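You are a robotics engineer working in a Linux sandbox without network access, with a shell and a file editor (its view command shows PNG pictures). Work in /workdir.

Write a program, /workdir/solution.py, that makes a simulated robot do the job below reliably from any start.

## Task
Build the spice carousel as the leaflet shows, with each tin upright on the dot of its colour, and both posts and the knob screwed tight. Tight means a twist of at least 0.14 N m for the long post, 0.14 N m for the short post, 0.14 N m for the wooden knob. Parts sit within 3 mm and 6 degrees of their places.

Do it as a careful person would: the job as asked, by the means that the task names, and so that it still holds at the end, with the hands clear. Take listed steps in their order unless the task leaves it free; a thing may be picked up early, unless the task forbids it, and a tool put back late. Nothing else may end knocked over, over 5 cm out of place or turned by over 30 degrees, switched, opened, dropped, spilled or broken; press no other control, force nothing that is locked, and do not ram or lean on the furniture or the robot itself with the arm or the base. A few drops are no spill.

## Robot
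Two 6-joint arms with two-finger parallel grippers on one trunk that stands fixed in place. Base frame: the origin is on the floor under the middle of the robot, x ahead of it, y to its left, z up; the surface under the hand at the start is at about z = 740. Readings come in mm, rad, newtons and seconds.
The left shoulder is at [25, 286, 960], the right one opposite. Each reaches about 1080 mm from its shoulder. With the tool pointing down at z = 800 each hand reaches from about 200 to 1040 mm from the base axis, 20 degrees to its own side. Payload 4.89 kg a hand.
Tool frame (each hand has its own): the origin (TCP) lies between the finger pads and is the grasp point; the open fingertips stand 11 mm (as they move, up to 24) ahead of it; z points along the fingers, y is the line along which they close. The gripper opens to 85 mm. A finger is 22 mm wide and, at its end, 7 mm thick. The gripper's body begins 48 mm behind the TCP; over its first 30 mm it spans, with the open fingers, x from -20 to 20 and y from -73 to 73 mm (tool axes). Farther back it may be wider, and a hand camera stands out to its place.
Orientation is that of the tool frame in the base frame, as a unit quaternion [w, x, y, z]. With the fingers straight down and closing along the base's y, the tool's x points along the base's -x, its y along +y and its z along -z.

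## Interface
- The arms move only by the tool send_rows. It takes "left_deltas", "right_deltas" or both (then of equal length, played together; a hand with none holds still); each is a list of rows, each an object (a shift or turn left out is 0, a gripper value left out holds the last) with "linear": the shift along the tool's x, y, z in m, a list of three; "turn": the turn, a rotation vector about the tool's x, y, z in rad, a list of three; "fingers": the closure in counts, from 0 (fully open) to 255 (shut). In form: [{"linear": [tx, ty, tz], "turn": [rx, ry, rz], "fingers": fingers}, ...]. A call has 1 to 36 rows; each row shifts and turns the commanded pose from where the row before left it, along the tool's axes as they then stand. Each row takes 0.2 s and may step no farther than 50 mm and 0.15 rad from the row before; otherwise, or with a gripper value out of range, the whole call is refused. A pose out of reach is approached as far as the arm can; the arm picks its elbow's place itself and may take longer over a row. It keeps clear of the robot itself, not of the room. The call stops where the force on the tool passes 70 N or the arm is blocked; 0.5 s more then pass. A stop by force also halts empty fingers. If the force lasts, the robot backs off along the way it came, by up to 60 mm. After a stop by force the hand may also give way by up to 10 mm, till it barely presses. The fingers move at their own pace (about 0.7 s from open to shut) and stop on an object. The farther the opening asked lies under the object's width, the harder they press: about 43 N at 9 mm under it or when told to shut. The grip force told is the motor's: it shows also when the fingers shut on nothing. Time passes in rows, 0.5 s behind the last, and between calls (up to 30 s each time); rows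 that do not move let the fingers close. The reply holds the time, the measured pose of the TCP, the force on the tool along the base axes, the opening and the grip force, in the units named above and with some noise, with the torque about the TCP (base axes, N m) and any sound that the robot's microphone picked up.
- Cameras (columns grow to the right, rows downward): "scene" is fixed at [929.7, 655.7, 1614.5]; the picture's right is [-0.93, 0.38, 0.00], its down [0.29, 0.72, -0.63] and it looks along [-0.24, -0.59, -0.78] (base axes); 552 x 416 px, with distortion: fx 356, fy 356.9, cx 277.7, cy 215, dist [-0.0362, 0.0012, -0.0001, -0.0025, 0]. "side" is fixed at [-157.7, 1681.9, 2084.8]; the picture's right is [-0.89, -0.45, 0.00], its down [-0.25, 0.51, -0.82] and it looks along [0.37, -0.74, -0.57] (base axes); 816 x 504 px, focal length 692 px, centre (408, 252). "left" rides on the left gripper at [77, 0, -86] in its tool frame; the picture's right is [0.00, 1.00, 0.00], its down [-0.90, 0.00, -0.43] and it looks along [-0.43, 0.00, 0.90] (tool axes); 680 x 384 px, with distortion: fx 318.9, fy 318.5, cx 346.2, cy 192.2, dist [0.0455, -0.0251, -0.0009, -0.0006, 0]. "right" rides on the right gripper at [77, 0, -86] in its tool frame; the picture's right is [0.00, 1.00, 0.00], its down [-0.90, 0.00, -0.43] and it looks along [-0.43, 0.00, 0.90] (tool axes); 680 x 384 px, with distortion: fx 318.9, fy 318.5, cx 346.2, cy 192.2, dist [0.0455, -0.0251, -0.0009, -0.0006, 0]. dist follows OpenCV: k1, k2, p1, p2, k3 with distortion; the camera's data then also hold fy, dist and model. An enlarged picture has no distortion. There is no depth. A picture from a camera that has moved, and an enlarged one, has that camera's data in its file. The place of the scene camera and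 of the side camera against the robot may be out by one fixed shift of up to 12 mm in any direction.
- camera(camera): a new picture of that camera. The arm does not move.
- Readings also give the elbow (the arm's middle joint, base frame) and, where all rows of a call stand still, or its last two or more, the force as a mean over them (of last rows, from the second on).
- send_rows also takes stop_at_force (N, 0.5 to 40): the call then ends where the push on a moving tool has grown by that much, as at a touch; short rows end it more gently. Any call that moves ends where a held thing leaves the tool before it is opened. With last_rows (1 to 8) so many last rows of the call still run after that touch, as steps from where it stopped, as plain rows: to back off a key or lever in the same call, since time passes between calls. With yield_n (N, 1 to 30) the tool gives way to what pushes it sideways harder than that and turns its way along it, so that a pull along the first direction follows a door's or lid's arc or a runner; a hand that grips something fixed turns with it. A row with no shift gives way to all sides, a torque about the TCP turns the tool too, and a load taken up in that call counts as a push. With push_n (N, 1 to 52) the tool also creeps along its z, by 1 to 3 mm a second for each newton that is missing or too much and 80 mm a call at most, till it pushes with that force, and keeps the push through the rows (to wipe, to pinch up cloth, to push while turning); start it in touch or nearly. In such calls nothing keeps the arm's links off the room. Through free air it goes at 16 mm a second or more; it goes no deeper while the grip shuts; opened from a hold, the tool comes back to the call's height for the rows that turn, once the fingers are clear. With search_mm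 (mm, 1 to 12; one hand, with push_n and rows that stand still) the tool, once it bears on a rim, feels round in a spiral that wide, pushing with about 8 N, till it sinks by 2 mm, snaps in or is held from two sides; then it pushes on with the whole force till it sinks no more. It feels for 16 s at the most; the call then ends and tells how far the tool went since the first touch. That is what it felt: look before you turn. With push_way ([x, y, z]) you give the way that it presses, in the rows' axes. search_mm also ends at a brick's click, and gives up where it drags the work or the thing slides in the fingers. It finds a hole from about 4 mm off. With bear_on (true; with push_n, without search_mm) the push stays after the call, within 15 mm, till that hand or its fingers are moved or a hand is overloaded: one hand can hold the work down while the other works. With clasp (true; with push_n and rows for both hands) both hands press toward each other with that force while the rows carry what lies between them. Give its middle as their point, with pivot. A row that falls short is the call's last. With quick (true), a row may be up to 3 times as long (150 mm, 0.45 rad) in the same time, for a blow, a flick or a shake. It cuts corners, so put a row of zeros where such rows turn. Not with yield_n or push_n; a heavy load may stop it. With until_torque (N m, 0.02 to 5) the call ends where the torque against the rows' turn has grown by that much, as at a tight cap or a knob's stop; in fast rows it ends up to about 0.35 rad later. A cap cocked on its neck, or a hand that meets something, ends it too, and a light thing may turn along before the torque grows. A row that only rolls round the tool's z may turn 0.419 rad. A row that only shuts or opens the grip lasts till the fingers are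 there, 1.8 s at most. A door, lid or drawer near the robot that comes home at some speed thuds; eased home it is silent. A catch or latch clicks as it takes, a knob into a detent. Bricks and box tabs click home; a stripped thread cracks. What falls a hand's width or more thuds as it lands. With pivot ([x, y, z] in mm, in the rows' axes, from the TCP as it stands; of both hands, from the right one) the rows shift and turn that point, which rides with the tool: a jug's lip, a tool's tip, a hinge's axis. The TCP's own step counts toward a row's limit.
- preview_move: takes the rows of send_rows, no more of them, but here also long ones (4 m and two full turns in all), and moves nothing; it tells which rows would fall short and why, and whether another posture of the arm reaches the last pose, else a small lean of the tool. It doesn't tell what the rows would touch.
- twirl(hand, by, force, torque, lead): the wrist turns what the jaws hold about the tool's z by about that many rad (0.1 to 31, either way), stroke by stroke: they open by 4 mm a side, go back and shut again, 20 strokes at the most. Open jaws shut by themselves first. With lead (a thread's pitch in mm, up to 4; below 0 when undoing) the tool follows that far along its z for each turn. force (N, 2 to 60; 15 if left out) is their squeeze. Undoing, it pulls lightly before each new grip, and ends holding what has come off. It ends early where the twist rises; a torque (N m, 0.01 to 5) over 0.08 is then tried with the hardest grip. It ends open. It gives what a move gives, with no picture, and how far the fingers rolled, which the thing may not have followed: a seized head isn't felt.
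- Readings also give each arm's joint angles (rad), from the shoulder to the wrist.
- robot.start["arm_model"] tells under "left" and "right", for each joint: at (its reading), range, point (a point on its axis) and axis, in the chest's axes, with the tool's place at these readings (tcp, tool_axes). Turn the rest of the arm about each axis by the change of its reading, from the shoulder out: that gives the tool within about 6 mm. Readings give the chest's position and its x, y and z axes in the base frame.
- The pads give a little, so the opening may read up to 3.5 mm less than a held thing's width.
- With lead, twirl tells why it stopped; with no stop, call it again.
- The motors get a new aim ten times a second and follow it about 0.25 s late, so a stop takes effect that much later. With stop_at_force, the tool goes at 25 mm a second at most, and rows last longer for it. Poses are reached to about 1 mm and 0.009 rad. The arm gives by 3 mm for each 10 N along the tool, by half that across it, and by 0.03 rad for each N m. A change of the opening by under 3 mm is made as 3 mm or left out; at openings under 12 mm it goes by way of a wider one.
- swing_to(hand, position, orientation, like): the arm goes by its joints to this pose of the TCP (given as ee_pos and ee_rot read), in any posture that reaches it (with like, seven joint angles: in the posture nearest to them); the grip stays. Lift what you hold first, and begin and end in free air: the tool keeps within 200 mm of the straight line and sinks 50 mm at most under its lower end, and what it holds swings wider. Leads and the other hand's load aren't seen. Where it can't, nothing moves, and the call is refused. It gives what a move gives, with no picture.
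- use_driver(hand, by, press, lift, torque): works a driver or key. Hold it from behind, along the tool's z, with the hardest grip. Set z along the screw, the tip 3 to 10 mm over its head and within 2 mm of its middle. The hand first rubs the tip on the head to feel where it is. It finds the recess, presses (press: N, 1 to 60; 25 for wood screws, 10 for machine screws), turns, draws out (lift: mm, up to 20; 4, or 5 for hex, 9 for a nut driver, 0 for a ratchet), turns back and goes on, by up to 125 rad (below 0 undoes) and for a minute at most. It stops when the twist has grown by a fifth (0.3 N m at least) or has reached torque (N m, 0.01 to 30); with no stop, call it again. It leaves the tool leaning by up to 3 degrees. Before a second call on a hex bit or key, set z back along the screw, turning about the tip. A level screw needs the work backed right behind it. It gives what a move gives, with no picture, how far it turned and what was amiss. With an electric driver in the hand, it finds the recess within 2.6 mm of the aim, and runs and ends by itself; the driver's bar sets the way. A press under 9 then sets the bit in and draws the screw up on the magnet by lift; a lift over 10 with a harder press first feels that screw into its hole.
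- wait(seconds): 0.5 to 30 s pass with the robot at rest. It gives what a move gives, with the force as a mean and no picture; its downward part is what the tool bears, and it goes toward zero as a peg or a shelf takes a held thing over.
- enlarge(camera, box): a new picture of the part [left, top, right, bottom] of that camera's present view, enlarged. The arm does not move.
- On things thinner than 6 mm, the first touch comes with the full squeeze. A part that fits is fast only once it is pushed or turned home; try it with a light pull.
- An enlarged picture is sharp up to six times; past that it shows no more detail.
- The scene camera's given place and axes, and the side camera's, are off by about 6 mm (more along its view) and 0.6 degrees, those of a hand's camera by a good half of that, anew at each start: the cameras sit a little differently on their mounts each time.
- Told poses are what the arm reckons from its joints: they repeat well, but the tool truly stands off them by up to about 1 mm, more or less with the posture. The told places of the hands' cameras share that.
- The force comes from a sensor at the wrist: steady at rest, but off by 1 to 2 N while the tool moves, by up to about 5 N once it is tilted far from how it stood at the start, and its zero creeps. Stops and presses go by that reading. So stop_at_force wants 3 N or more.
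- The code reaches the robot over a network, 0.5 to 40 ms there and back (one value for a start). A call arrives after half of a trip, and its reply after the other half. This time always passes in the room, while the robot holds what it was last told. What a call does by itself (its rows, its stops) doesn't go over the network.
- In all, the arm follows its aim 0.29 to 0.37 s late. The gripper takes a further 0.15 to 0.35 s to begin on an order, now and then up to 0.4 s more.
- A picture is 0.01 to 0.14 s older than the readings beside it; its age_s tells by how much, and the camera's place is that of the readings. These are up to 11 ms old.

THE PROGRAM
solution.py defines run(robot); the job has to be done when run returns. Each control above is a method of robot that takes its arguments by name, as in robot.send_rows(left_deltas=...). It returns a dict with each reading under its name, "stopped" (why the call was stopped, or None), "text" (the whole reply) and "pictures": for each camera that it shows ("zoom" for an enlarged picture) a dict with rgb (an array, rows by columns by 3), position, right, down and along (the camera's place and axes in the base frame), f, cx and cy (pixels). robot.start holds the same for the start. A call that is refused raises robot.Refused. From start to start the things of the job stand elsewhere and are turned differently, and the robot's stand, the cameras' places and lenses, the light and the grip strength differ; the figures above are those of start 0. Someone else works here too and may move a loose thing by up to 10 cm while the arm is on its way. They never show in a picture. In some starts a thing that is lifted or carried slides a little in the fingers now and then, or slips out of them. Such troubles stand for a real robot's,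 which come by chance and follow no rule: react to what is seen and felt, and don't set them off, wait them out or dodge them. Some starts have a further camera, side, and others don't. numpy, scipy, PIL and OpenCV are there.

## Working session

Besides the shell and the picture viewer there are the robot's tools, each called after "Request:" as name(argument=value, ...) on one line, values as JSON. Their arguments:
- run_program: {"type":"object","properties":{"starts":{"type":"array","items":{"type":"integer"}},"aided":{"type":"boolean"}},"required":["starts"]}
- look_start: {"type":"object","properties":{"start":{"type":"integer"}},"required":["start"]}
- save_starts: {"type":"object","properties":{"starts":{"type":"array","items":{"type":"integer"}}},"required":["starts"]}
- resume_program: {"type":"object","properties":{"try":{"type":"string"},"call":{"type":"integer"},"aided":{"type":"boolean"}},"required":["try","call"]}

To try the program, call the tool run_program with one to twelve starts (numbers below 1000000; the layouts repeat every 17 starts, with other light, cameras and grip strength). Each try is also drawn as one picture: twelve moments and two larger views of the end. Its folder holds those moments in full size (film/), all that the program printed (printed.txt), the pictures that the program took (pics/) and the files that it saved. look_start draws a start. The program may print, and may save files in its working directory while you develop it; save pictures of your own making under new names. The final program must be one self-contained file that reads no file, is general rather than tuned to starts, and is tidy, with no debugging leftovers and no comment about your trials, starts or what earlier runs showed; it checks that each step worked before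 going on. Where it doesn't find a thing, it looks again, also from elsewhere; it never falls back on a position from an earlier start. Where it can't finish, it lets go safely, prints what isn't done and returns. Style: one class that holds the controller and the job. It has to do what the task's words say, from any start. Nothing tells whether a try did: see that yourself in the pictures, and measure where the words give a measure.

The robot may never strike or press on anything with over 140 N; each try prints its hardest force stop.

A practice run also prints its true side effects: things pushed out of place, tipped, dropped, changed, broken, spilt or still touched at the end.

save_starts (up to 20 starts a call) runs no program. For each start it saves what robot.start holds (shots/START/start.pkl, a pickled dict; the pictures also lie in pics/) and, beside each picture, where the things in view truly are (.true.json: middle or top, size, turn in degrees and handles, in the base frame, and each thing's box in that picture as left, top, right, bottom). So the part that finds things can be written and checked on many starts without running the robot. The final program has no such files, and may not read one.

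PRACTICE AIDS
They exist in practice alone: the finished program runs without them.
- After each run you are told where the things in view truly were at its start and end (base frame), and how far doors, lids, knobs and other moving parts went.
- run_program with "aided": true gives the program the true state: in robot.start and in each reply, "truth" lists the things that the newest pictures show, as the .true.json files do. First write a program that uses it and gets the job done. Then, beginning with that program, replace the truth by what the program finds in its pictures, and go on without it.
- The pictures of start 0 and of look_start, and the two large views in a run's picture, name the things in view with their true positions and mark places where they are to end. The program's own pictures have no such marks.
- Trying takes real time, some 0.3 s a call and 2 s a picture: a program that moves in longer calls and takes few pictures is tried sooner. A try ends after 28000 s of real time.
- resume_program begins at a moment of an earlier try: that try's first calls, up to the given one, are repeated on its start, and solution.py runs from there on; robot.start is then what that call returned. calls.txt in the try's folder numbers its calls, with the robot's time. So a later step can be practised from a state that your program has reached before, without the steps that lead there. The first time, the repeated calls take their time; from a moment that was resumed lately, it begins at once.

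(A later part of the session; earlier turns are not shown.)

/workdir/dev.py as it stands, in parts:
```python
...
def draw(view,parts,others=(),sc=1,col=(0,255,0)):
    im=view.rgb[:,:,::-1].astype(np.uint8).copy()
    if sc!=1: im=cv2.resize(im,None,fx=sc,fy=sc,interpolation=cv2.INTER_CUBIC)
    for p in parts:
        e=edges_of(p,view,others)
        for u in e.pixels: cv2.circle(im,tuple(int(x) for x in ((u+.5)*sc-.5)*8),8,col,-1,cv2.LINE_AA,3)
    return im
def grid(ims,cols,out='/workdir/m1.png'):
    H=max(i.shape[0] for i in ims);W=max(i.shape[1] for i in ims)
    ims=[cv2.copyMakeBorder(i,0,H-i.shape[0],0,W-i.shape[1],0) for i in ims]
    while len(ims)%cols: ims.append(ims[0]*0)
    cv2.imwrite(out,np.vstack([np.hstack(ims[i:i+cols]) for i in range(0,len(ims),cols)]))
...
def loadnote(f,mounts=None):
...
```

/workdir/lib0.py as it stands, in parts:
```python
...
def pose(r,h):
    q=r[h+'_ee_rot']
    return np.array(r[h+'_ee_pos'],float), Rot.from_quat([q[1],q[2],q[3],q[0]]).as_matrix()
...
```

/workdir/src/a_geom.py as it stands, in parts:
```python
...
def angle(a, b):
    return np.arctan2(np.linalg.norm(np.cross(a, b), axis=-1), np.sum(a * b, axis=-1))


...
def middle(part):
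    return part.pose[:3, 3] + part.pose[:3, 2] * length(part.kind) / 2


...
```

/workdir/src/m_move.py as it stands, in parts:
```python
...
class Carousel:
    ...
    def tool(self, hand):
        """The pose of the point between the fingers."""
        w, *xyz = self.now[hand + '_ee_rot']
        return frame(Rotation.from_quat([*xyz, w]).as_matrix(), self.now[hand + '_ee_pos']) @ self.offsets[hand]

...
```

Request:
run_program(starts=[102,103,104,105,106,100])

```text
start 102: the program ran to its end; ended at 2273 s after 965 calls; force stops 0; side effects: none; picture: runs/021_start102/film.png
truly, at the start (base frame, mm): carousel foot middle [690.0, 4.0, 775.0], turned -131.0 degrees; bearing ring middle [870.0, 39.0, 746.0], turned -153.0 degrees; red spice tin middle [549.0, -250.0, 775.0], turned 27.0 degrees; yellow spice tin middle [658.0, -169.0, 784.0], turned -90.0 degrees; green spice tin middle [796.0, -167.0, 784.0], turned 110.0 degrees; blue spice tin middle [555.0, -354.0, 775.0], turned 165.0 degrees; orange spice tin middle [874.0, -240.0, 784.0], turned 128.0 degrees; purple spice tin middle [816.0, -330.0, 784.0], turned 7.0 degrees; white spice tin middle [657.0, -456.0, 779.0], turned -56.0 degrees; large carrier middle [924.0, 365.0, 762.0], turned -86.0 degrees; bearing ring middle [554.0, 415.0, 746.0], turned 172.0 degrees; pink spice tin middle [732.0, -317.0, 784.0], turned -90.0 degrees; teal spice tin middle [732.0, -169.0, 784.0], turned -90.0 degrees; brown spice tin middle [644.0, -275.0, 784.0], turned 91.0 degrees; grey spice tin middle [732.0, -243.0, 784.0], turned -90.0 degrees; beige spice tin middle [751.0, -414.0, 784.0], turned 129.0 degrees
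truly, at the end (base frame, mm): carousel foot middle [690.0, 5.0, 775.0], turned -132.0 degrees; bearing ring middle [690.0, 4.0, 764.0], turned -162.0 degrees; red spice tin middle [625.0, 40.0, 809.0], turned -63.0 degrees; yellow spice tin middle [622.0, -24.0, 809.0], turned -136.0 degrees; green spice tin middle [670.0, -67.0, 809.0], turned 137.0 degrees; blue spice tin middle [733.0, -56.0, 809.0], turned -106.0 degrees; orange spice tin middle [765.0, -1.0, 809.0], turned 93.0 degrees; purple spice tin middle [741.0, 60.0, 809.0], turned 19.0 degrees; white spice tin middle [678.0, 79.0, 809.0], turned 88.0 degrees; large carrier middle [690.0, 4.0, 783.0], turned -119.0 degrees; bearing ring middle [690.0, 4.0, 886.0], turned 130.0 degrees; pink spice tin middle [637.0, 15.0, 931.0], turned -100.0 degrees; teal spice tin middle [663.0, -43.0, 931.0], turned -64.0 degrees; brown spice tin middle [727.0, -35.0, 931.0], turned -163.0 degrees; grey spice tin middle [740.0, 27.0, 931.0], turned -143.0 degrees; beige spice tin middle [684.0, 60.0, 931.0], turned -143.0 degrees
The carousel is built, and both posts and the knob are tight.

start 103: the program ran to its end; ended at 331 s after 125 calls; force stops 0; side effects: none; picture: runs/021_start103/film.png
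truly, at the start (base frame, mm): carousel foot middle [769.0, 199.0, 775.0], turned -152.0 degrees; bearing ring middle [797.0, 389.0, 755.0], turned 85.0 degrees; red spice tin middle [495.0, -97.0, 775.0], turned -46.0 degrees; yellow spice tin middle [608.0, 31.0, 784.0], turned -90.0 degrees; green spice tin middle [756.0, 31.0, 784.0], turned -90.0 degrees; blue spice tin middle [470.0, -189.0, 775.0], turned 176.0 degrees; orange spice tin middle [756.0, -117.0, 784.0], turned -90.0 degrees; purple spice tin middle [756.0, -43.0, 784.0], turned -90.0 degrees; white spice tin middle [684.0, -290.0, 762.0], turned -175.0 degrees; large carrier middle [786.0, 578.0, 762.0], turned -90.0 degrees; bearing ring middle [507.0, 534.0, 746.0], turned -169.0 degrees; pink spice tin middle [682.0, -117.0, 784.0], turned -90.0 degrees; teal spice tin middle [689.0, 43.0, 784.0], turned 100.0 degrees; brown spice tin middle [500.0, -15.0, 775.0], turned 24.0 degrees; grey spice tin middle [682.0, -43.0, 784.0], turned -90.0 degrees; beige spice tin middle [756.0, -191.0, 784.0], turned -90.0 degrees
truly, at the end (base frame, mm): carousel foot middle [769.0, 199.0, 775.0], turned -152.0 degrees; bearing ring middle [768.0, 199.0, 764.0], turned 66.0 degrees; red spice tin middle [495.0, -97.0, 775.0], turned -46.0 degrees; yellow spice tin middle [608.0, 31.0, 784.0], turned -90.0 degrees; green spice tin middle [756.0, 31.0, 784.0], turned -90.0 degrees; blue spice tin middle [470.0, -189.0, 775.0], turned 176.0 degrees; orange spice tin middle [756.0, -117.0, 784.0], turned -90.0 degrees; purple spice tin middle [756.0, -43.0, 784.0], turned -90.0 degrees; white spice tin middle [684.0, -290.0, 762.0], turned -175.0 degrees; large carrier middle [642.0, 237.0, 763.0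], turned -120.0 degrees; bearing ring middle [507.0, 534.0, 746.0], turned -169.0 degrees; pink spice tin middle [682.0, -117.0, 784.0], turned -90.0 degrees; teal spice tin middle [689.0, 43.0, 784.0], turned 100.0 degrees; brown spice tin middle [500.0, -15.0, 775.0], turned 24.0 degrees; grey spice tin middle [682.0, -43.0, 784.0], turned -90.0 degrees; beige spice tin middle [756.0, -191.0, 784.0], turned -90.0 degrees
Stopped: there is no free spot for the large carrier. Not done: large carrier, long post, white tin, purple tin, orange tin, blue tin, green tin, yellow tin, red tin, ring, small carrier, short post, beige tin, grey tin, brown tin, teal tin, pink tin, knob

start 104: the program ran to its end; ended at 2793 s after 1160 calls; force stops 0; side effects: none; picture: runs/021_start104/film.png
truly, at the start (base frame, mm): carousel foot middle [756.0, 120.0, 775.0], turned -105.0 degrees; bearing ring middle [874.0, 282.0, 755.0], turned 176.0 degrees; red spice tin middle [692.0, -270.0, 784.0], turned 16.0 degrees; yellow spice tin middle [708.0, -69.0, 784.0], turned -90.0 degrees; green spice tin middle [856.0, -69.0, 784.0], turned -90.0 degrees; blue spice tin middle [589.0, -135.0, 775.0], turned 24.0 degrees; orange spice tin middle [856.0, -217.0, 784.0], turned -90.0 degrees; purple spice tin middle [856.0, -143.0, 784.0], turned -90.0 degrees; white spice tin middle [751.0, -395.0, 762.0], turned -3.0 degrees; large carrier middle [965.0, 471.0, 762.0], turned 169.0 degrees; bearing ring middle [633.0, 536.0, 752.0], turned -158.0 degrees; pink spice tin middle [782.0, -217.0, 784.0], turned -90.0 degrees; teal spice tin middle [782.0, -69.0, 784.0], turned -90.0 degrees; brown spice tin middle [550.0, -283.0, 775.0], turned 56.0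 degrees; grey spice tin middle [782.0, -143.0, 784.0], turned -90.0 degrees; beige spice tin middle [875.0, -300.0, 784.0], turned 141.0 degrees
truly, at the end (base frame, mm): carousel foot middle [756.0, 120.0, 775.0], turned -105.0 degrees; bearing ring middle [756.0, 119.0, 764.0], turned 166.0 degrees; red spice tin middle [804.0, 178.0, 809.0], turned -3.0 degrees; yellow spice tin middle [740.0, 192.0, 809.0], turned 2.0 degrees; green spice tin middle [688.0, 153.0, 809.0], turned 7.0 degrees; blue spice tin middle [687.0, 87.0, 809.0], turned -12.0 degrees; orange spice tin middle [739.0, 47.0, 809.0], turned -27.0 degrees; purple spice tin middle [802.0, 61.0, 809.0], turned -54.0 degrees; white spice tin middle [832.0, 119.0, 809.0], turned 154.0 degrees; large carrier middle [756.0, 119.0, 783.0], turned 141.0 degrees; bearing ring middle [756.0, 120.0, 886.0], turned -177.0 degrees; pink spice tin middle [714.0, 155.0, 931.0], turned -135.0 degrees; teal spice tin middle [710.0, 91.0, 931.0], turned -107.0 degrees; brown spice tin middle [769.0, 65.0, 931.0], turned 2.0 degrees; grey spice tin middle [811.0, 117.0, 931.0], turned -79.0 degrees; beige spice tin middle [776.0, 172.0, 931.0], turned -165.0 degrees
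The carousel is built, and both posts and the knob are tight.

start 105: the program ran to its end; ended at 307 s after 124 calls; force stops 0; side effects: none; picture: runs/021_start105/film.png
truly, at the start (base frame, mm): carousel foot middle [598.0, 168.0, 775.0], turned 125.0 degrees; bearing ring middle [776.0, 206.0, 746.0], turned -58.0 degrees; red spice tin middle [445.0, -54.0, 775.0], turned -107.0 degrees; yellow spice tin middle [558.0, -19.0, 784.0], turned -90.0 degrees; green spice tin middle [706.0, -19.0, 784.0], turned -90.0 degrees; blue spice tin middle [470.0, -233.0, 775.0], turned 167.0 degrees; orange spice tin middle [716.0, -104.0, 784.0], turned -67.0 degrees; purple spice tin middle [881.0, -202.0, 762.0], turned 94.0 degrees; white spice tin middle [620.0, -274.0, 784.0], turned 6.0 degrees; large carrier middle [736.0, 528.0, 762.0], turned -90.0 degrees; bearing ring middle [346.0, 455.0, 746.0], turned -138.0 degrees; pink spice tin middle [632.0, -167.0, 784.0], turned -90.0 degrees; teal spice tin middle [632.0, -19.0, 784.0], turned -90.0 degrees; brown spice tin middle [535.0, -340.0, 762.0], turned 176.0 degrees; grey spice tin middle [645.0, -91.0, 784.0], turned 83.0 degrees; beige spice tin middle [725.0, -336.0, 762.0], turned -178.0 degrees
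truly, at the end (base frame, mm): carousel foot middle [598.0, 168.0, 775.0], turned 125.0 degrees; bearing ring middle [598.0, 168.0, 764.0], turned -58.0 degrees; red spice tin middle [445.0, -54.0, 775.0], turned -107.0 degrees; yellow spice tin middle [558.0, -19.0, 784.0], turned -90.0 degrees; green spice tin middle [706.0, -19.0, 784.0], turned -90.0 degrees; blue spice tin middle [470.0, -233.0, 775.0], turned 167.0 degrees; orange spice tin middle [716.0, -104.0, 784.0], turned -67.0 degrees; purple spice tin middle [881.0, -202.0, 762.0], turned 94.0 degrees; white spice tin middle [620.0, -274.0, 784.0], turned 6.0 degrees; large carrier middle [598.0, 168.0, 783.0], turned -120.0 degrees; bearing ring middle [346.0, 455.0, 746.0], turned -138.0 degrees; pink spice tin middle [632.0, -167.0, 784.0], turned -90.0 degrees; teal spice tin middle [632.0, -19.0, 784.0], turned -90.0 degrees; brown spice tin middle [535.0, -340.0, 762.0], turned 176.0 degrees; grey spice tin middle [645.0, -91.0, 784.0], turned 83.0 degrees; beige spice tin middle [725.0, -336.0, 762.0], turned -178.0 degrees
Stopped: there is no free spot for the large carrier. Not done: large carrier, long post, white tin, purple tin, orange tin, blue tin, green tin, yellow tin, red tin, ring, small carrier, short post, beige tin, grey tin, brown tin, teal tin, pink tin, knob

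start 106: the program ran to its end; ended at 306 s after 124 calls; force stops 0; side effects: none; picture: runs/021_start106/film.png
truly, at the start (base frame, mm): carousel foot middle [628.0, 160.0, 775.0], turned -53.0 degrees; bearing ring middle [710.0, 361.0, 755.0], turned 180.0 degrees; red spice tin middle [303.0, -190.0, 775.0], turned 166.0 degrees; yellow spice tin middle [508.0, -19.0, 784.0], turned -90.0 degrees; green spice tin middle [656.0, -19.0, 784.0], turned -90.0 degrees; blue spice tin middle [500.0, -107.0, 784.0], turned -133.0 degrees; orange spice tin middle [585.0, -247.0, 784.0], turned -177.0 degrees; purple spice tin middle [726.0, -207.0, 784.0], turned -35.0 degrees; white spice tin middle [765.0, -275.0, 784.0], turned 91.0 degrees; large carrier middle [686.0, 528.0, 762.0], turned -90.0 degrees; bearing ring middle [331.0, 367.0, 746.0], turned -70.0 degrees; pink spice tin middle [582.0, -167.0, 784.0], turned -90.0 degrees; teal spice tin middle [582.0, -19.0, 784.0], turned -90.0 degrees; brown spice tin middle [508.0, -180.0, 784.0], turned 165.0 degrees; grey spice tin middle [831.0, -95.0, 762.0], turned 90.0 degrees; beige spice tin middle [656.0, -241.0, 784.0], turned -90.0 degrees
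truly, at the end (base frame, mm): carousel foot middle [628.0, 160.0, 775.0], turned -53.0 degrees; bearing ring middle [628.0, 160.0, 764.0], turned 160.0 degrees; red spice tin middle [303.0, -190.0, 775.0], turned 166.0 degrees; yellow spice tin middle [508.0, -19.0, 784.0], turned -90.0 degrees; green spice tin middle [656.0, -19.0, 784.0], turned -90.0 degrees; blue spice tin middle [500.0, -107.0, 784.0], turned -133.0 degrees; orange spice tin middle [585.0, -247.0, 784.0], turned -177.0 degrees; purple spice tin middle [726.0, -207.0, 784.0], turned -35.0 degrees; white spice tin middle [765.0, -275.0, 784.0], turned 91.0 degrees; large carrier middle [556.0, 171.0, 793.0], turned -108.0 degrees; bearing ring middle [331.0, 367.0, 746.0], turned -70.0 degrees; pink spice tin middle [582.0, -167.0, 784.0], turned -90.0 degrees; teal spice tin middle [582.0, -19.0, 784.0], turned -90.0 degrees; brown spice tin middle [508.0, -180.0, 784.0], turned 165.0 degrees; grey spice tin middle [831.0, -95.0, 762.0], turned 90.0 degrees; beige spice tin middle [656.0, -241.0, 784.0], turned -90.0 degrees
Stopped: there is no free spot for the large carrier. Not done: large carrier, long post, white tin, purple tin, orange tin, blue tin, green tin, yellow tin, red tin, ring, small carrier, short post, beige tin, grey tin, brown tin, teal tin, pink tin, knob

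start 100: the program ran to its end; ended at 4459 s after 1922 calls; force stops 0; side effects: none; picture: runs/021_start100/film.png
truly, at the start (base frame, mm): carousel foot middle [878.0, 224.0, 775.0], turned 18.0 degrees; bearing ring middle [897.0, 417.0, 755.0], turned -79.0 degrees; red spice tin middle [576.0, 5.0, 775.0], turned -21.0 degrees; yellow spice tin middle [708.0, 31.0, 784.0], turned -90.0 degrees; green spice tin middle [856.0, 31.0, 784.0], turned -90.0 degrees; blue spice tin middle [565.0, -125.0, 775.0], turned -144.0 degrees; orange spice tin middle [849.0, -132.0, 784.0], turned 95.0 degrees; purple spice tin middle [856.0, -43.0, 784.0], turned -90.0 degrees; white spice tin middle [781.0, -295.0, 762.0], turned 1.0 degrees; large carrier middle [886.0, 578.0, 762.0], turned -90.0 degrees; bearing ring middle [530.0, 478.0, 746.0], turned 51.0 degrees; pink spice tin middle [782.0, -117.0, 784.0], turned -90.0 degrees; teal spice tin middle [786.0, 58.0, 784.0], turned 47.0 degrees; brown spice tin middle [618.0, -216.0, 762.0], turned 89.0 degrees; grey spice tin middle [782.0, -43.0, 784.0], turned -90.0 degrees; beige spice tin middle [986.0, -302.0, 762.0], turned 12.0 degrees
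truly, at the end (base frame, mm): carousel foot middle [813.0, 214.0, 775.0], turned 17.0 degrees; bearing ring middle [813.0, 214.0, 764.0], turned -98.0 degrees; red spice tin middle [750.0, 253.0, 809.0], turned 42.0 degrees; yellow spice tin middle [743.0, 187.0, 809.0], turned -90.0 degrees; green spice tin middle [790.0, 143.0, 809.0], turned -46.0 degrees; blue spice tin middle [855.0, 150.0, 809.0], turned 151.0 degrees; orange spice tin middle [888.0, 208.0, 809.0], turned 85.0 degrees; purple spice tin middle [866.0, 269.0, 809.0], turned -36.0 degrees; white spice tin middle [804.0, 288.0, 809.0], turned 51.0 degrees; large carrier middle [813.0, 214.0, 783.0], turned -121.0 degrees; bearing ring middle [813.0, 213.0, 886.0], turned 11.0 degrees; pink spice tin middle [764.0, 238.0, 931.0], turned -90.0 degrees; teal spice tin middle [775.0, 175.0, 931.0], turned 20.0 degrees; brown spice tin middle [838.0, 166.0, 931.0], turned 5.0 degrees; grey spice tin middle [867.0, 224.0, 931.0], turned -40.0 degrees; beige spice tin middle [821.0, 267.0, 931.0], turned 82.0 degrees
Stopped: the knob could not be brought to its place. Not done: knob
```

```bash
cd /workdir; cat > summ.sh <<'E'
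#!/bin/bash
# summ.sh NNN : troubles of each try
for d in runs/$1_*; do s=${d##*start}; echo "== $d layout $((s%17)): $(tail -1 $d/printed.txt | cut -c1-110)"; grep -E "trouble|Error|done|search" $d/log.txt | sed "s/{'why': //" | cut -c1-${2:-130}; done
E
chmod +x summ.sh; ./summ.sh 021
```

```text
== runs/021_start100 layout 15: Stopped: the knob could not be brought to its place. Not done: knob
[69 164s] trouble 'the foot has been moved'}
[144 334s]  search [-1.28 -0.06  0.89] F [0.8, -0.4, 0.8] T [0.01, -0.06, -0.01] w 44.0 stopped in row 5 (left hand): it sank and 
[780 1850s]  search [-1.31 -0.91 -1.19] F [0.2, 1.2, 2.5] T [-0.17, 0.06, -0.02] w 44.4 stopped in row 5 (left hand): it sank and 
[1022 2404s] trouble 'the knob could not be brought to its place'}
[1172 2742s] trouble 'the knob could not be brought to its place'}
[1321 3086s] trouble 'the knob could not be brought to its place'}
[1470 3426s] trouble 'the knob could not be brought to its place'}
[1620 3765s] trouble 'the knob could not be brought to its place'}
[1769 4103s] trouble 'the knob could not be brought to its place'}
[1918 4444s] trouble 'the knob could not be brought to its place'}
[1922 4459s] done 19 3231.748923063278 485.719648341
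== runs/021_start102 layout 0: The carousel is built, and both posts and the knob are tight.
[75 194s]  search [-1.09 -0.37 -1.03] F [1.6, -0.3, 6.3] T [0.08, -0.11, -0.03] w 42.2 
[433 1002s] trouble 'the ring is not where it was seen'}
[501 1172s]  search [-1.8   0.13 -0.49] F [-0.3, 1.3, 1.3] T [-0.02, -0.03, 0.01] w 43.2 stopped in row 5 (left hand): it sank and
[592 1391s]  search [-0.6  -0.63  3.16] F [2.0, 2.6, 0.0] T [-0.28, 0.2, -0.01] w 23.8 stopped in row 5 (right hand): it sank and 
[965 2273s] done 20 2212.5717945098877 140.244524634
== runs/021_start103 layout 1: Stopped: there is no free spot for the large carrier. Not done: large carrier, long post, white tin, purple ti
[75 198s]  search [-1.32  0.37 -0.36] F [8.6, -9.2, 6.3] T [0.01, -0.1, 0.01] w 42.3 
[101 250s] trouble 'the foot has been moved'}
[103 255s] trouble 'there is no free spot for the large carrier'}
[105 260s] trouble 'there is no free spot for the large carrier'}
[107 264s] trouble 'there is no free spot for the large carrier'}
[109 269s] trouble 'there is no free spot for the large carrier'}
[111 273s] trouble 'there is no free spot for the large carrier'}
[113 279s] trouble 'there is no free spot for the large carrier'}
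[125 331s] done 2 324.8197124004364 51.292611321
== runs/021_start104 layout 2: The carousel is built, and both posts and the knob are tight.
[345 814s]  search [-2.8  -4.29 -4.99] F [0.8, -0.1, 7.7] T [0.24, -0.03, -0.04] w 43.9 
[414 977s]  search [ 0.45 -3.63 15.78] F [0.2, -2.1, 5.9] T [0.04, 0.11, 0.07] w 43.9 
[416 987s]  search [ 1.58 -4.49  4.62] F [-0.2, -1.4, 3.1] T [-0.06, 0.06, 0.01] w 43.7 stopped in row 5 (left hand): it sank and 
[418 1006s]  search [-0.6   1.7  -0.19] F [-0.2, -0.1, 5.3] T [-0.02, -0.14, 0.06] w 43.9 
[482 1151s]  search [-0.1  -0.4  -1.45] F [-1.5, 0.9, -1.5] T [0.1, -0.07, 0.06] w 42.3 stopped in row 5 (left hand): it sank and 
[532 1264s] trouble 'the short post has been moved'}
[646 1558s]  search [-1.05  0.43  3.85] F [-0.3, -0.3, 0.1] T [0.14, 0.02, 0.06] w 23.7 stopped in row 5 (left hand): it sank and 
[826 1983s] trouble 'the right hand was stopped on its way: stopped in row 7 (right hand): the held thing left the tool; the comma
[887 2124s] trouble 'the right hand was stopped on its way: stopped in row 9 (right hand): the held thing left the tool; the comma
[1160 2793s] done 20 2590.2567851543427 222.829981753
== runs/021_start105 layout 3: Stopped: there is no free spot for the large carrier. Not done: large carrier, long post, white tin, purple ti
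[100 230s] trouble 'the foot has been moved'}
[102 235s] trouble 'there is no free spot for the large carrier'}
[104 239s] trouble 'there is no free spot for the large carrier'}
[106 244s] trouble 'there is no free spot for the large carrier'}
[108 248s] trouble 'there is no free spot for the large carrier'}
[110 253s] trouble 'there is no free spot for the large carrier'}
[112 258s] trouble 'there is no free spot for the large carrier'}
[124 307s] done 2 316.9115254878998 56.074506244
== runs/021_start106 layout 4: Stopped: there is no free spot for the large carrier. Not done: large carrier, long post, white tin, purple ti
[100 230s] trouble 'the foot has been moved'}
[102 234s] trouble 'there is no free spot for the large carrier'}
[104 239s] trouble 'there is no free spot for the large carrier'}
[106 243s] trouble 'there is no free spot for the large carrier'}
[108 248s] trouble 'there is no free spot for the large carrier'}
[110 252s] trouble 'there is no free spot for the large carrier'}
[112 257s] trouble 'there is no free spot for the large carrier'}
[124 306s] done 2 314.25684809684753 55.544685082
```

```bash
cd /workdir && for s in 103 105 106; do grep -v -E "found|saved" runs/021_start$s/log.txt | sed -n '5,22p' | cut -c1-150 | grep -v "no free"; echo; done
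```

```text
[60 149s]  hover 0.88 [-0.4 -0.2  0.2] 0.0deg
[65 159s]  closed w 42.3 grip 26 F [-0.6, 0.1, 0.1]
[68 166s]  load [ 0.8  0.2 -1. ] 2.0deg s0.78 | [ 0.8  0.2 -1. ] 2.0deg s0.78 |
[69 166s]  mate foot [0.08 0.27 0.1 ] yaw -0.0 score 0.73 at [768.51 199.84 739.36]
[74 176s]  insert [ 0.1   0.28 37.46] F [-1.0, 0.3, -1.0] T [-0.03, -0.08, -0.01] w 42.3 stopped in row 17 (left hand): the force on the tool changed 
[75 198s]  search [-1.32  0.37 -0.36] F [8.6, -9.2, 6.3] T [0.01, -0.1, 0.01] w 42.3 
[76 200s]  insert [ 0.21  0.11 -0.55] F [-0.4, -0.3, 0.1] T [-0.02, -0.13, 0.0] w 42.3 stopped in row 5 (left hand): the force on the tool changed by 
[83 216s]  mate foot [-0.46 -0.1   0.  ] yaw 0.0 score 0.77 at [768.04 199.74 739.37]
[83 216s]  verify ring moved [-0.5  0.1 -0.8] 0.6deg off seat [-0.45  0.35  0.29] tilt 0.6 score 0.79
[83 216s] plan large carrier left (0, 18, 5) direct cost 4.3 open 48 room 9.0
[89 227s]  inspect large carrier [-0.1 -0.2 -0.2] 0.2deg score 0.76 at [785.5  578.73 762.43] az 1.000
[89 227s] plan large carrier left (0, 18, 5) direct cost 4.3 open 48 room 9.0
[92 232s]  hover 0.85 [ 0.1  0.3 -0. ] 0.0deg
[97 241s]  closed w 29.9 grip 31 F [-0.8, -0.5, -0.3]
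[100 250s]  load [ 0.2 -0.1  0.3] 0.1deg s0.73 | [ 0.2 -0.1  0.3] 0.1deg s0.73 |
[101 250s]  mate foot [0. 0. 0.] yaw 0.0 score 0.00 at [768.04 199.74 739.37]
[101 250s] trouble {'why': 'the foot has been moved'}
[103 255s]  load [ 0.1  0.3 -0.1] 0.0deg s0.75 | [ 0.1  0.3 -0.1] 0.0deg s0.75 |

[60 147s]  hover 0.79 [-0.4  0.1 -0. ] 0.0deg
[65 156s]  closed w 43.3 grip 27 F [-1.0, -0.6, -0.2]
[68 164s]  load [ 0.4 -0.1  0. ] 1.0deg s0.77 | [ 0.6 -0.1 -0.3] 2.0deg s0.77 |
[69 164s]  mate foot [-0.4   0.09  0.17] yaw 0.0 score 0.77 at [597.37 168.74 739.61]
[75 179s]  insert [ 0.27 -0.5   0.55] F [-0.4, -0.1, 0.4] T [0.05, -0.04, 0.0] w 43.3 stopped in row 17 (left hand): the force on the tool changed by 
[82 195s]  mate foot [-0.   -0.05 -0.17] yaw -0.0 score 0.78 at [597.36 168.7  739.44]
[82 195s]  verify ring moved [0.  0.  0.4] 0.3deg off seat [ 0.31 -0.48  0.18] tilt 0.3 score 0.86
[82 195s] plan large carrier left (0, 18, 5) direct cost 4.3 open 48 room 9.0
[88 206s]  inspect large carrier [-0.3 -0.3 -0.1] 0.2deg score 0.77 at [735.14 528.89 761.9 ] az 1.000
[88 206s] plan large carrier left (0, 18, 5) direct cost 4.3 open 48 room 9.0
[91 212s]  hover 0.83 [-0.   0.3 -0.1] 0.0deg
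[96 221s]  closed w 30.0 grip 31 F [-1.2, -0.8, 0.0]
[99 230s]  load [ 0.3 -0.3  0.4] 0.1deg s0.77 | [ 0.3 -0.3  0.4] 0.1deg s0.77 |
[100 230s]  mate foot [0. 0. 0.] yaw 0.0 score 0.00 at [597.36 168.7  739.44]
[100 230s] trouble {'why': 'the foot has been moved'}
[102 235s]  load [-0.2  0.  -0.5] 0.0deg s0.72 | [-0.2  0.  -0.5] 0.0deg s0.72 |
[104 239s]  load [-0.1  0.2  0.4] 0.0deg s0.73 | [-0.1  0.2  0.4] 0.0deg s0.73 |

[60 147s]  hover 0.87 [0.2 0.1 0.3] 0.0deg
[65 156s]  closed w 43.2 grip 27 F [-0.3, -0.7, 0.1]
[68 164s]  load [ 0.1 -0.  -0.7] 1.9deg s0.77 | [ 0.1 -0.  -0.7] 1.9deg s0.77 |
[69 164s]  mate foot [-0.05  0.11  0.13] yaw 0.0 score 0.66 at [626.53 159.78 739.3 ]
[75 180s]  insert [0.79 0.17 0.66] F [0.0, -0.7, 0.6] T [0.1, 0.02, 0.0] w 43.2 stopped in row 18 (left hand): the force on the tool changed by as muc
[82 195s]  mate foot [ 0.03 -0.15 -0.1 ] yaw -0.0 score 0.76 at [626.56 159.63 739.2 ]
[82 195s]  verify ring moved [ 0.6 -0.1  0.2] 0.7deg off seat [0.45 0.3  0.43] tilt 0.7 score 0.80
[82 195s] plan large carrier left (0, 18, 5) direct cost 4.3 open 48 room 9.0
[88 206s]  inspect large carrier [ 0.1 -0.1 -0.6] 0.1deg score 0.75 at [685.04 527.6  761.95] az 1.000
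[88 206s] plan large carrier left (0, 18, 5) direct cost 4.3 open 48 room 9.0
[91 211s]  hover 0.81 [-0.1  0.1  0.2] 0.0deg
[96 221s]  closed w 29.9 grip 29 F [-0.2, -0.2, 0.4]
[99 230s]  load [ 0.1 -0.3 -0.3] 0.2deg s0.72 | [ 0.1 -0.3 -0.3] 0.2deg s0.72 |
[100 230s]  mate foot [0. 0. 0.] yaw 0.0 score 0.00 at [626.56 159.63 739.2 ]
[100 230s] trouble {'why': 'the foot has been moved'}
[102 234s]  load [-0.2  0.1 -0.1] 0.0deg s0.72 | [-0.2  0.1 -0.1] 0.0deg s0.72 |
[104 239s]  load [ 0.  -0.   0.3] 0.0deg s0.70 | [ 0.  -0.   0.3] 0.0deg s0.70 |
```

```bash
cd /workdir && export OMP_NUM_THREADS=1 OPENBLAS_NUM_THREADS=1 && cat > t14.py <<'E'
from dev import *
ims=[]
for s in (102,103,104,105,106,100):
    for f in sorted(glob.glob('runs/021_start%d/n*_mate.pkl'%s)):
        d=loadnote(f)
        if d.part.kind=='foot' and len(d.views)==1 and d.views[0].f>400:
            ims.append(draw(d.views[0],[d.part],d.parts)); print(f,d.score,(d.part.pose-d.before)[:3,3],d.views[0].f)
grid(ims,3)
E
python t14.py
```

```text
runs/021_start102/n028_mate.pkl 0.4785508524031305 [ 0.43  0.83 -0.3 ] 1116.8
runs/021_start103/n028_mate.pkl 0.0 [0. 0. 0.] 1189.8
runs/021_start104/n026_mate.pkl 0.4823536666984149 [1.42 1.16 0.67] 1164.9
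runs/021_start105/n026_mate.pkl 0.0 [0. 0. 0.] 1037.2
runs/021_start106/n026_mate.pkl 0.0 [0. 0. 0.] 1056.7
runs/021_start100/n067_mate.pkl 0.6755165451267184 [-0.99  1.24 -0.4 ] 1609.5
```

View /workdir/m1.png

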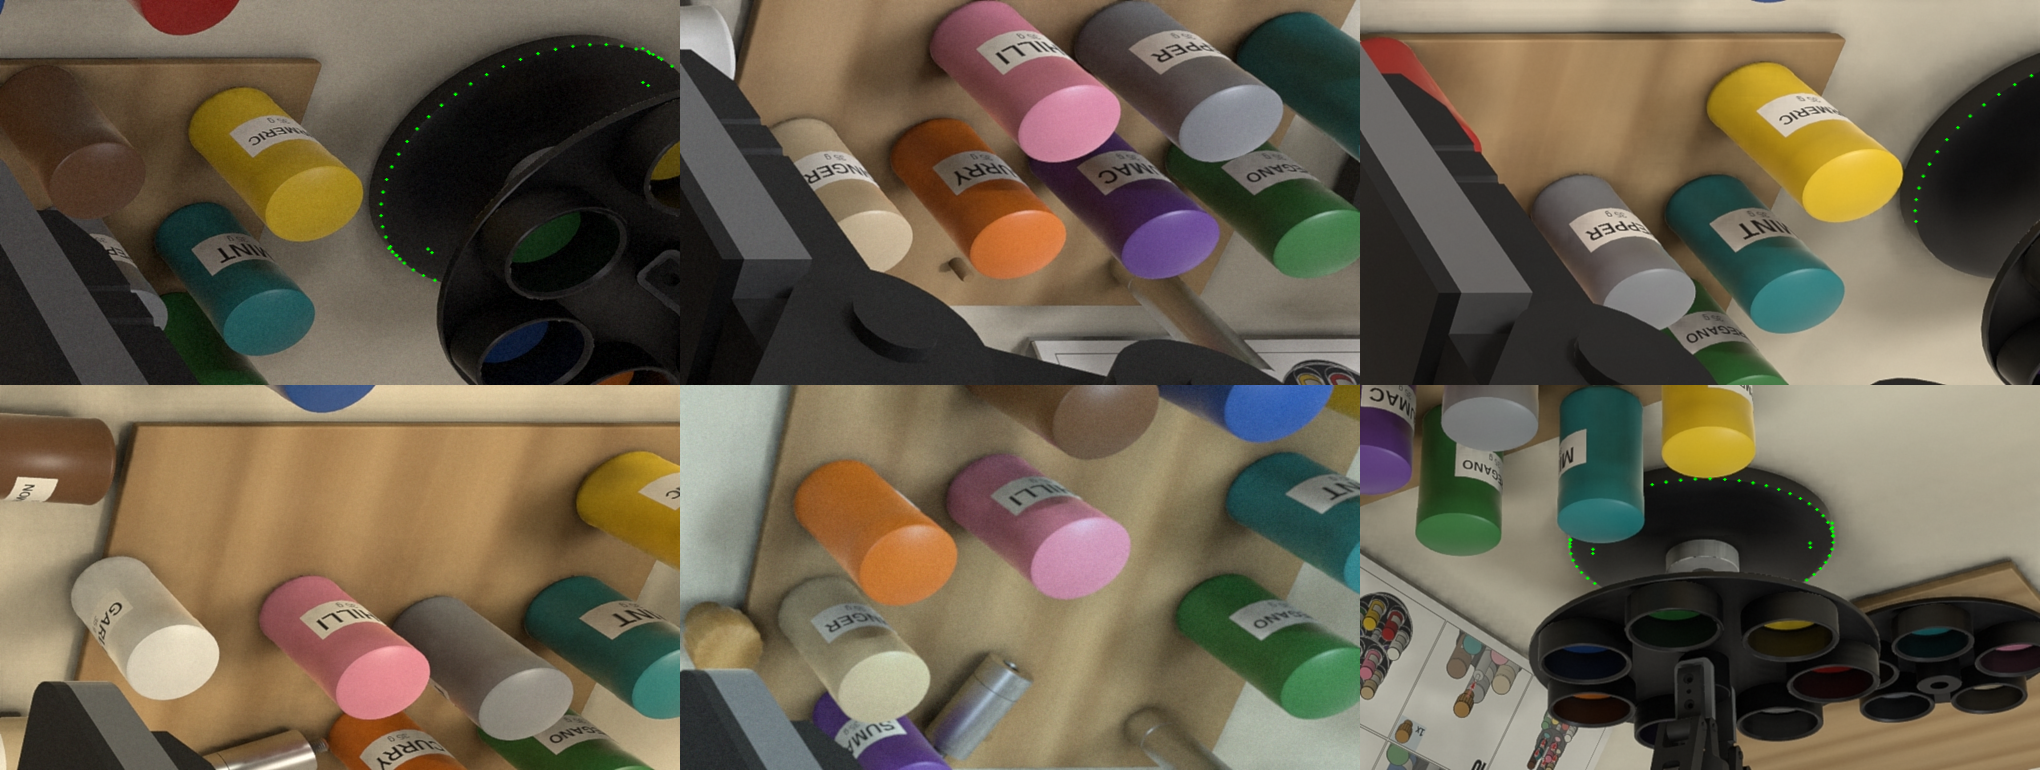

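```bash
cd /workdir && grep -v -E "found|saved" runs/021_start100/log.txt | awk -F'[][ ]' '$2>=950 && $2<=1022' | cut -c1-150; echo; grep -v -E "found|saved" runs/021_start104/log.txt | awk -F'[][ ]' '($2>=325 && $2<=356) || ($2>=385 && $2<=430)' | cut -c1-150
```

```text
[952 2244s]  load [-0.8  0.   1.3] 0.5deg s0.56 | [-1.1 -0.   1.7] 0.5deg s0.56 |
[954 2250s]  down [ 0.49  0.22 -0.96] F [1.0, 1.3, 2.3] T [-0.16, 0.16, 0.0] w 37.6 stopped in row 14 (right hand): the force on the tool changed by a
[956 2255s] plan knob right (0, 24, 8) [826.7   17.04 749.01] cost 7.5 open 55 room 38.0
[963 2268s]  inspect knob [-0.9 -0.2  1. ] 1.9deg score 0.62 at [826.2   17.15 765.54] az 0.999
[963 2268s] plan knob right (0, 24, 8) [826.7   17.04 749.01] cost 7.5 open 55 room 38.0
[966 2279s]  hover 0.76 [ 0.1 -0.   0.1] 0.0deg
[971 2289s]  closed w 37.6 grip 45 F [0.7, 1.1, 1.9]
[974 2293s]  load [-0.9 -0.1  1.2] 0.7deg s0.54 | [-1.  -0.1  1.4] 0.7deg s0.53 |
[976 2300s]  down [ 0.26 -0.42 -1.08] F [0.7, 1.2, 2.5] T [-0.12, 0.09, -0.01] w 37.6 stopped in row 14 (right hand): the force on the tool changed by
[978 2304s] plan knob right (0, 24, 8) [826.7   17.04 749.01] cost 7.5 open 55 room 38.0
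[985 2318s]  inspect knob [-0.9 -0.2  1.1] 1.2deg score 0.63 at [826.21  16.42 765.53] az 1.000
[985 2318s] plan knob right (0, 24, 8) [826.7   17.04 749.01] cost 7.5 open 55 room 38.0
[988 2329s]  hover 0.74 [ 0.  -0.1  0.1] 0.0deg
[993 2339s]  closed w 37.6 grip 45 F [0.3, -0.1, 1.5]
[996 2343s]  load [-0.9  0.1  1.5] 0.8deg s0.57 | [-1.1  0.1  1.7] 0.7deg s0.56 |
[998 2350s]  down [ 0.45  0.22 -1.32] F [1.2, 0.5, 2.1] T [-0.06, 0.14, 0.01] w 37.6 stopped in row 15 (right hand): the force on the tool changed by 
[1000 2355s] plan knob right (0, 24, 8) [826.7   17.04 749.01] cost 7.5 open 55 room 38.0
[1007 2368s]  inspect knob [-0.8 -0.1  0.8] 1.6deg score 0.63 at [826.35  17.18 765.  ] az 1.000
[1007 2368s] plan knob right (0, 24, 8) [826.7   17.04 749.01] cost 7.5 open 55 room 38.0
[1010 2378s]  hover 0.75 [ 0.2 -0.1  0. ] 0.0deg
[1015 2388s]  closed w 37.6 grip 45 F [0.4, 0.4, 2.3]
[1018 2392s]  load [-0.9  0.2  0.6] 0.5deg s0.54 | [-1.2  0.3  1. ] 0.5deg s0.52 |
[1020 2399s]  down [ 0.57 -0.07 -0.69] F [0.6, 1.0, 1.8] T [-0.08, 0.07, 0.0] w 37.6 stopped in row 13 (right hand): the force on the tool changed by 
[1022 2404s] trouble {'why': 'the knob could not be brought to its place'}

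[327 765s]  inspect blue [0.9 0.2 0.5] 0.2deg score 0.78 at [ 588.26 -135.33  774.92] az 1.000
[327 765s] plan blue right (0, 55, 13) direct cost 2.6 open 62 room 38.0
[330 770s]  hover 0.88 [-0.4 -0.1  0.3] 0.0deg
[335 779s]  closed w 43.9 grip 21 F [0.4, -0.1, 0.0]
[338 787s]  load [ 1.3 -0.  -0.5] 0.1deg s0.82 | [ 1.3 -0.  -0.6] 0.1deg s0.82 |
[339 787s]  mate large carrier [ 0.28  0.29 -0.46] yaw -0.0 score 0.78 at [755.65 119.95 770.89]
[344 796s]  insert [ 0.32 -0.07 12.51] F [0.5, -0.4, -0.2] T [0.05, 0.06, 0.01] w 43.9 stopped in row 11 (right hand): the force on the tool changed b
[345 814s]  search [-2.8  -4.29 -4.99] F [0.8, -0.1, 7.7] T [0.24, -0.03, -0.04] w 43.9 
[346 815s]  insert [-0.49  0.12 -4.09] F [2.0, 1.0, 2.6] T [0.16, -0.07, 0.01] w 43.9 stopped in row 5 (right hand): the force on the tool changed by 
[353 829s]  mate large carrier [-0.   -0.31  0.14] yaw 3.4 score 0.65 at [755.64 119.63 771.03]
[353 829s]  verify blue moved [-2.9 -0.9 -1.8] 1.3deg off seat [-0.1  -2.58 -0.5 ] tilt 1.3 score 0.67
[353 829s] plan green right (0, 55, 13) direct cost 2.7 open 62 room 37.1
[389 912s]  mate large carrier [-1.13 -0.52 -0.88] yaw 0.1 score 0.62 at [754.5  119.34 769.65]
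[395 922s]  inspect yellow [ 0.1 -0.4 -0.7] 0.7deg score 0.71 at [706.35 -69.99 783.49] az 1.000
[395 922s] plan yellow left (0, 55, 13) direct cost 2.7 open 62 room 31.7
[398 931s]  hover 0.83 [-0.4  0.5  0.4] 0.0deg
[403 940s]  closed w 43.7 grip 21 F [0.0, 0.1, -0.5]
[407 952s]  load [ 2.9  1.3 -2.9] 3.3deg s0.40 | [8.8 0.1 1.7] 4.0deg s0.58 |
[408 952s]  mate large carrier [-0.66 -0.03  1.08] yaw 0.0 score 0.65 at [753.84 119.31 770.74]
[413 960s]  insert [ 0.19  0.28 19.09] F [0.1, -1.0, 1.3] T [0.04, -0.12, 0.06] w 43.7 stopped in row 8 (left hand): the force on the tool changed by 
[414 977s]  search [ 0.45 -3.63 15.78] F [0.2, -2.1, 5.9] T [0.04, 0.11, 0.07] w 43.9 
[415 978s]  insert [ 0.3  -0.5  15.97] F [0.0, -1.0, 1.7] T [0.05, -0.04, 0.05] w 43.9 stopped in row 5 (left hand): the force on the tool changed by 
[416 987s]  search [ 1.58 -4.49  4.62] F [-0.2, -1.4, 3.1] T [-0.06, 0.06, 0.01] w 43.7 stopped in row 5 (left hand): it sank and bears again, or is h
[417 989s]  insert [0.72 0.8  3.82] F [0.3, -1.5, 2.4] T [-0.07, -0.01, 0.04] w 43.7 stopped in row 6 (left hand): the force on the tool changed by as
[418 1006s]  search [-0.6   1.7  -0.19] F [-0.2, -0.1, 5.3] T [-0.02, -0.14, 0.06] w 43.9 
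[419 1007s]  insert [-0.1  -0.3   0.79] F [0.2, 0.1, 1.3] T [0.14, -0.19, 0.03] w 43.9 stopped in row 4 (left hand): the force on the tool changed by 
[426 1025s]  mate large carrier [ 0.83 -0.6  -1.3 ] yaw -1.9 score 0.60 at [754.67 118.71 769.43]
[426 1025s]  verify yellow moved [ 2.  -5.1  1.5] 0.8deg off seat [ 0.03 -2.07 -0.4 ] tilt 0.8 score 0.67
[426 1025s] plan red left (-15, 55, 13) direct cost 4.3 open 62 room 38.0
```

```bash
cd /workdir && export OMP_NUM_THREADS=1 OPENBLAS_NUM_THREADS=1 && cat > t15.py <<'E'
from dev import *
import sys
ims=[]
for f in sorted(glob.glob('runs/021_*/n*_load.pkl')):
    d=loadnote(f); T=d.tool[:3,:3]
    ds=[((middle(t)-middle(d.part))@T, np.degrees(angle(t.pose[:3,2],d.part.pose[:3,2])),t.score) for t in d.tries]
    b=int(ds[1][2]>ds[0][2]+.05)
    if np.linalg.norm(ds[b][0])>2.5 or ds[b][1]>2.5 or ds[b][2]<.5:
        print(f[5:],d.part.name,*['%s %.1f s%.2f |'%x for x in ds])
        if b: 
            im=draw(d.views[0],[d.tries[1]]); cv2.putText(im,f[9:22],(5,20),0,.6,(0,255,255)); ims.append(im)
grid(ims[:9],3)
E
python t15.py; grep -v -E "saved" runs/021_start104/log.txt | awk -F'[][ ]' '($2>=815 && $2<=935)' | cut -c1-170
```

```text
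021_start100/n233_load.pkl beige [ 3.3  -0.05 -0.43] 0.3 s0.74 | [ 3.35 -0.06 -0.48] 0.3 s0.74 |
021_start100/n256_load.pkl brown [ 2.76 -0.28 -1.29] 1.1 s0.68 | [ 1.9  -0.03  2.39] 1.9 s0.60 |
021_start104/n110_load.pkl yellow [ 2.88  1.31 -2.95] 3.3 s0.40 | [8.8 0.1 1.7] 4.0 s0.58 |
[816 1962s]  inspect teal [ 0.1 -0.   0.2] 0.3deg score 0.77 at [781.34 -69.64 783.93] az 1.000
[816 1962s] plan teal right (0, 55, 13) direct cost 2.6 open 62 room 36.9
[819 1969s]  hover 0.86 [-0.1  0.3  0.3] 0.0deg
[824 1978s]  closed w 44.4 grip 21 F [0.3, -0.3, 1.6]
[826 1983s] trouble {'why': 'the right hand was stopped on its way: stopped in row 7 (right hand): the held thing left the tool; the commanded pose is now the measured on
[866 2065s]  found teal 1.30 [780. -70. 783.] 1.00;
[866 2065s] plan teal right (0, 55, 13) direct cost 3.3 open 62 room 36.9
[871 2092s]  mate small carrier [ 0.87 -0.14 -0.15] yaw -0.6 score 0.63 at [755.26 119.23 892.38]
[877 2103s]  inspect teal [-0.2  0.1  0.4] 0.3deg score 0.75 at [780.31 -69.53 783.78] az 1.000
[877 2103s] plan teal right (0, 55, 13) direct cost 2.6 open 62 room 36.5
[880 2109s]  hover 0.86 [-0.1 -0.1  0.4] 0.0deg
[885 2118s]  closed w 43.9 grip 21 F [0.7, -0.7, 1.3]
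[887 2124s] trouble {'why': 'the right hand was stopped on its way: stopped in row 9 (right hand): the held thing left the tool; the commanded pose is now the measured on
[926 2206s]  found teal 1.28 [780. -70. 784.] 1.00;
[926 2206s] plan teal right (0, 55, 13) direct cost 3.3 open 62 room 36.8
[931 2234s]  mate small carrier [ 1.37  0.25 -0.47] yaw -0.4 score 0.62 at [755.51 119.37 892.13]
```

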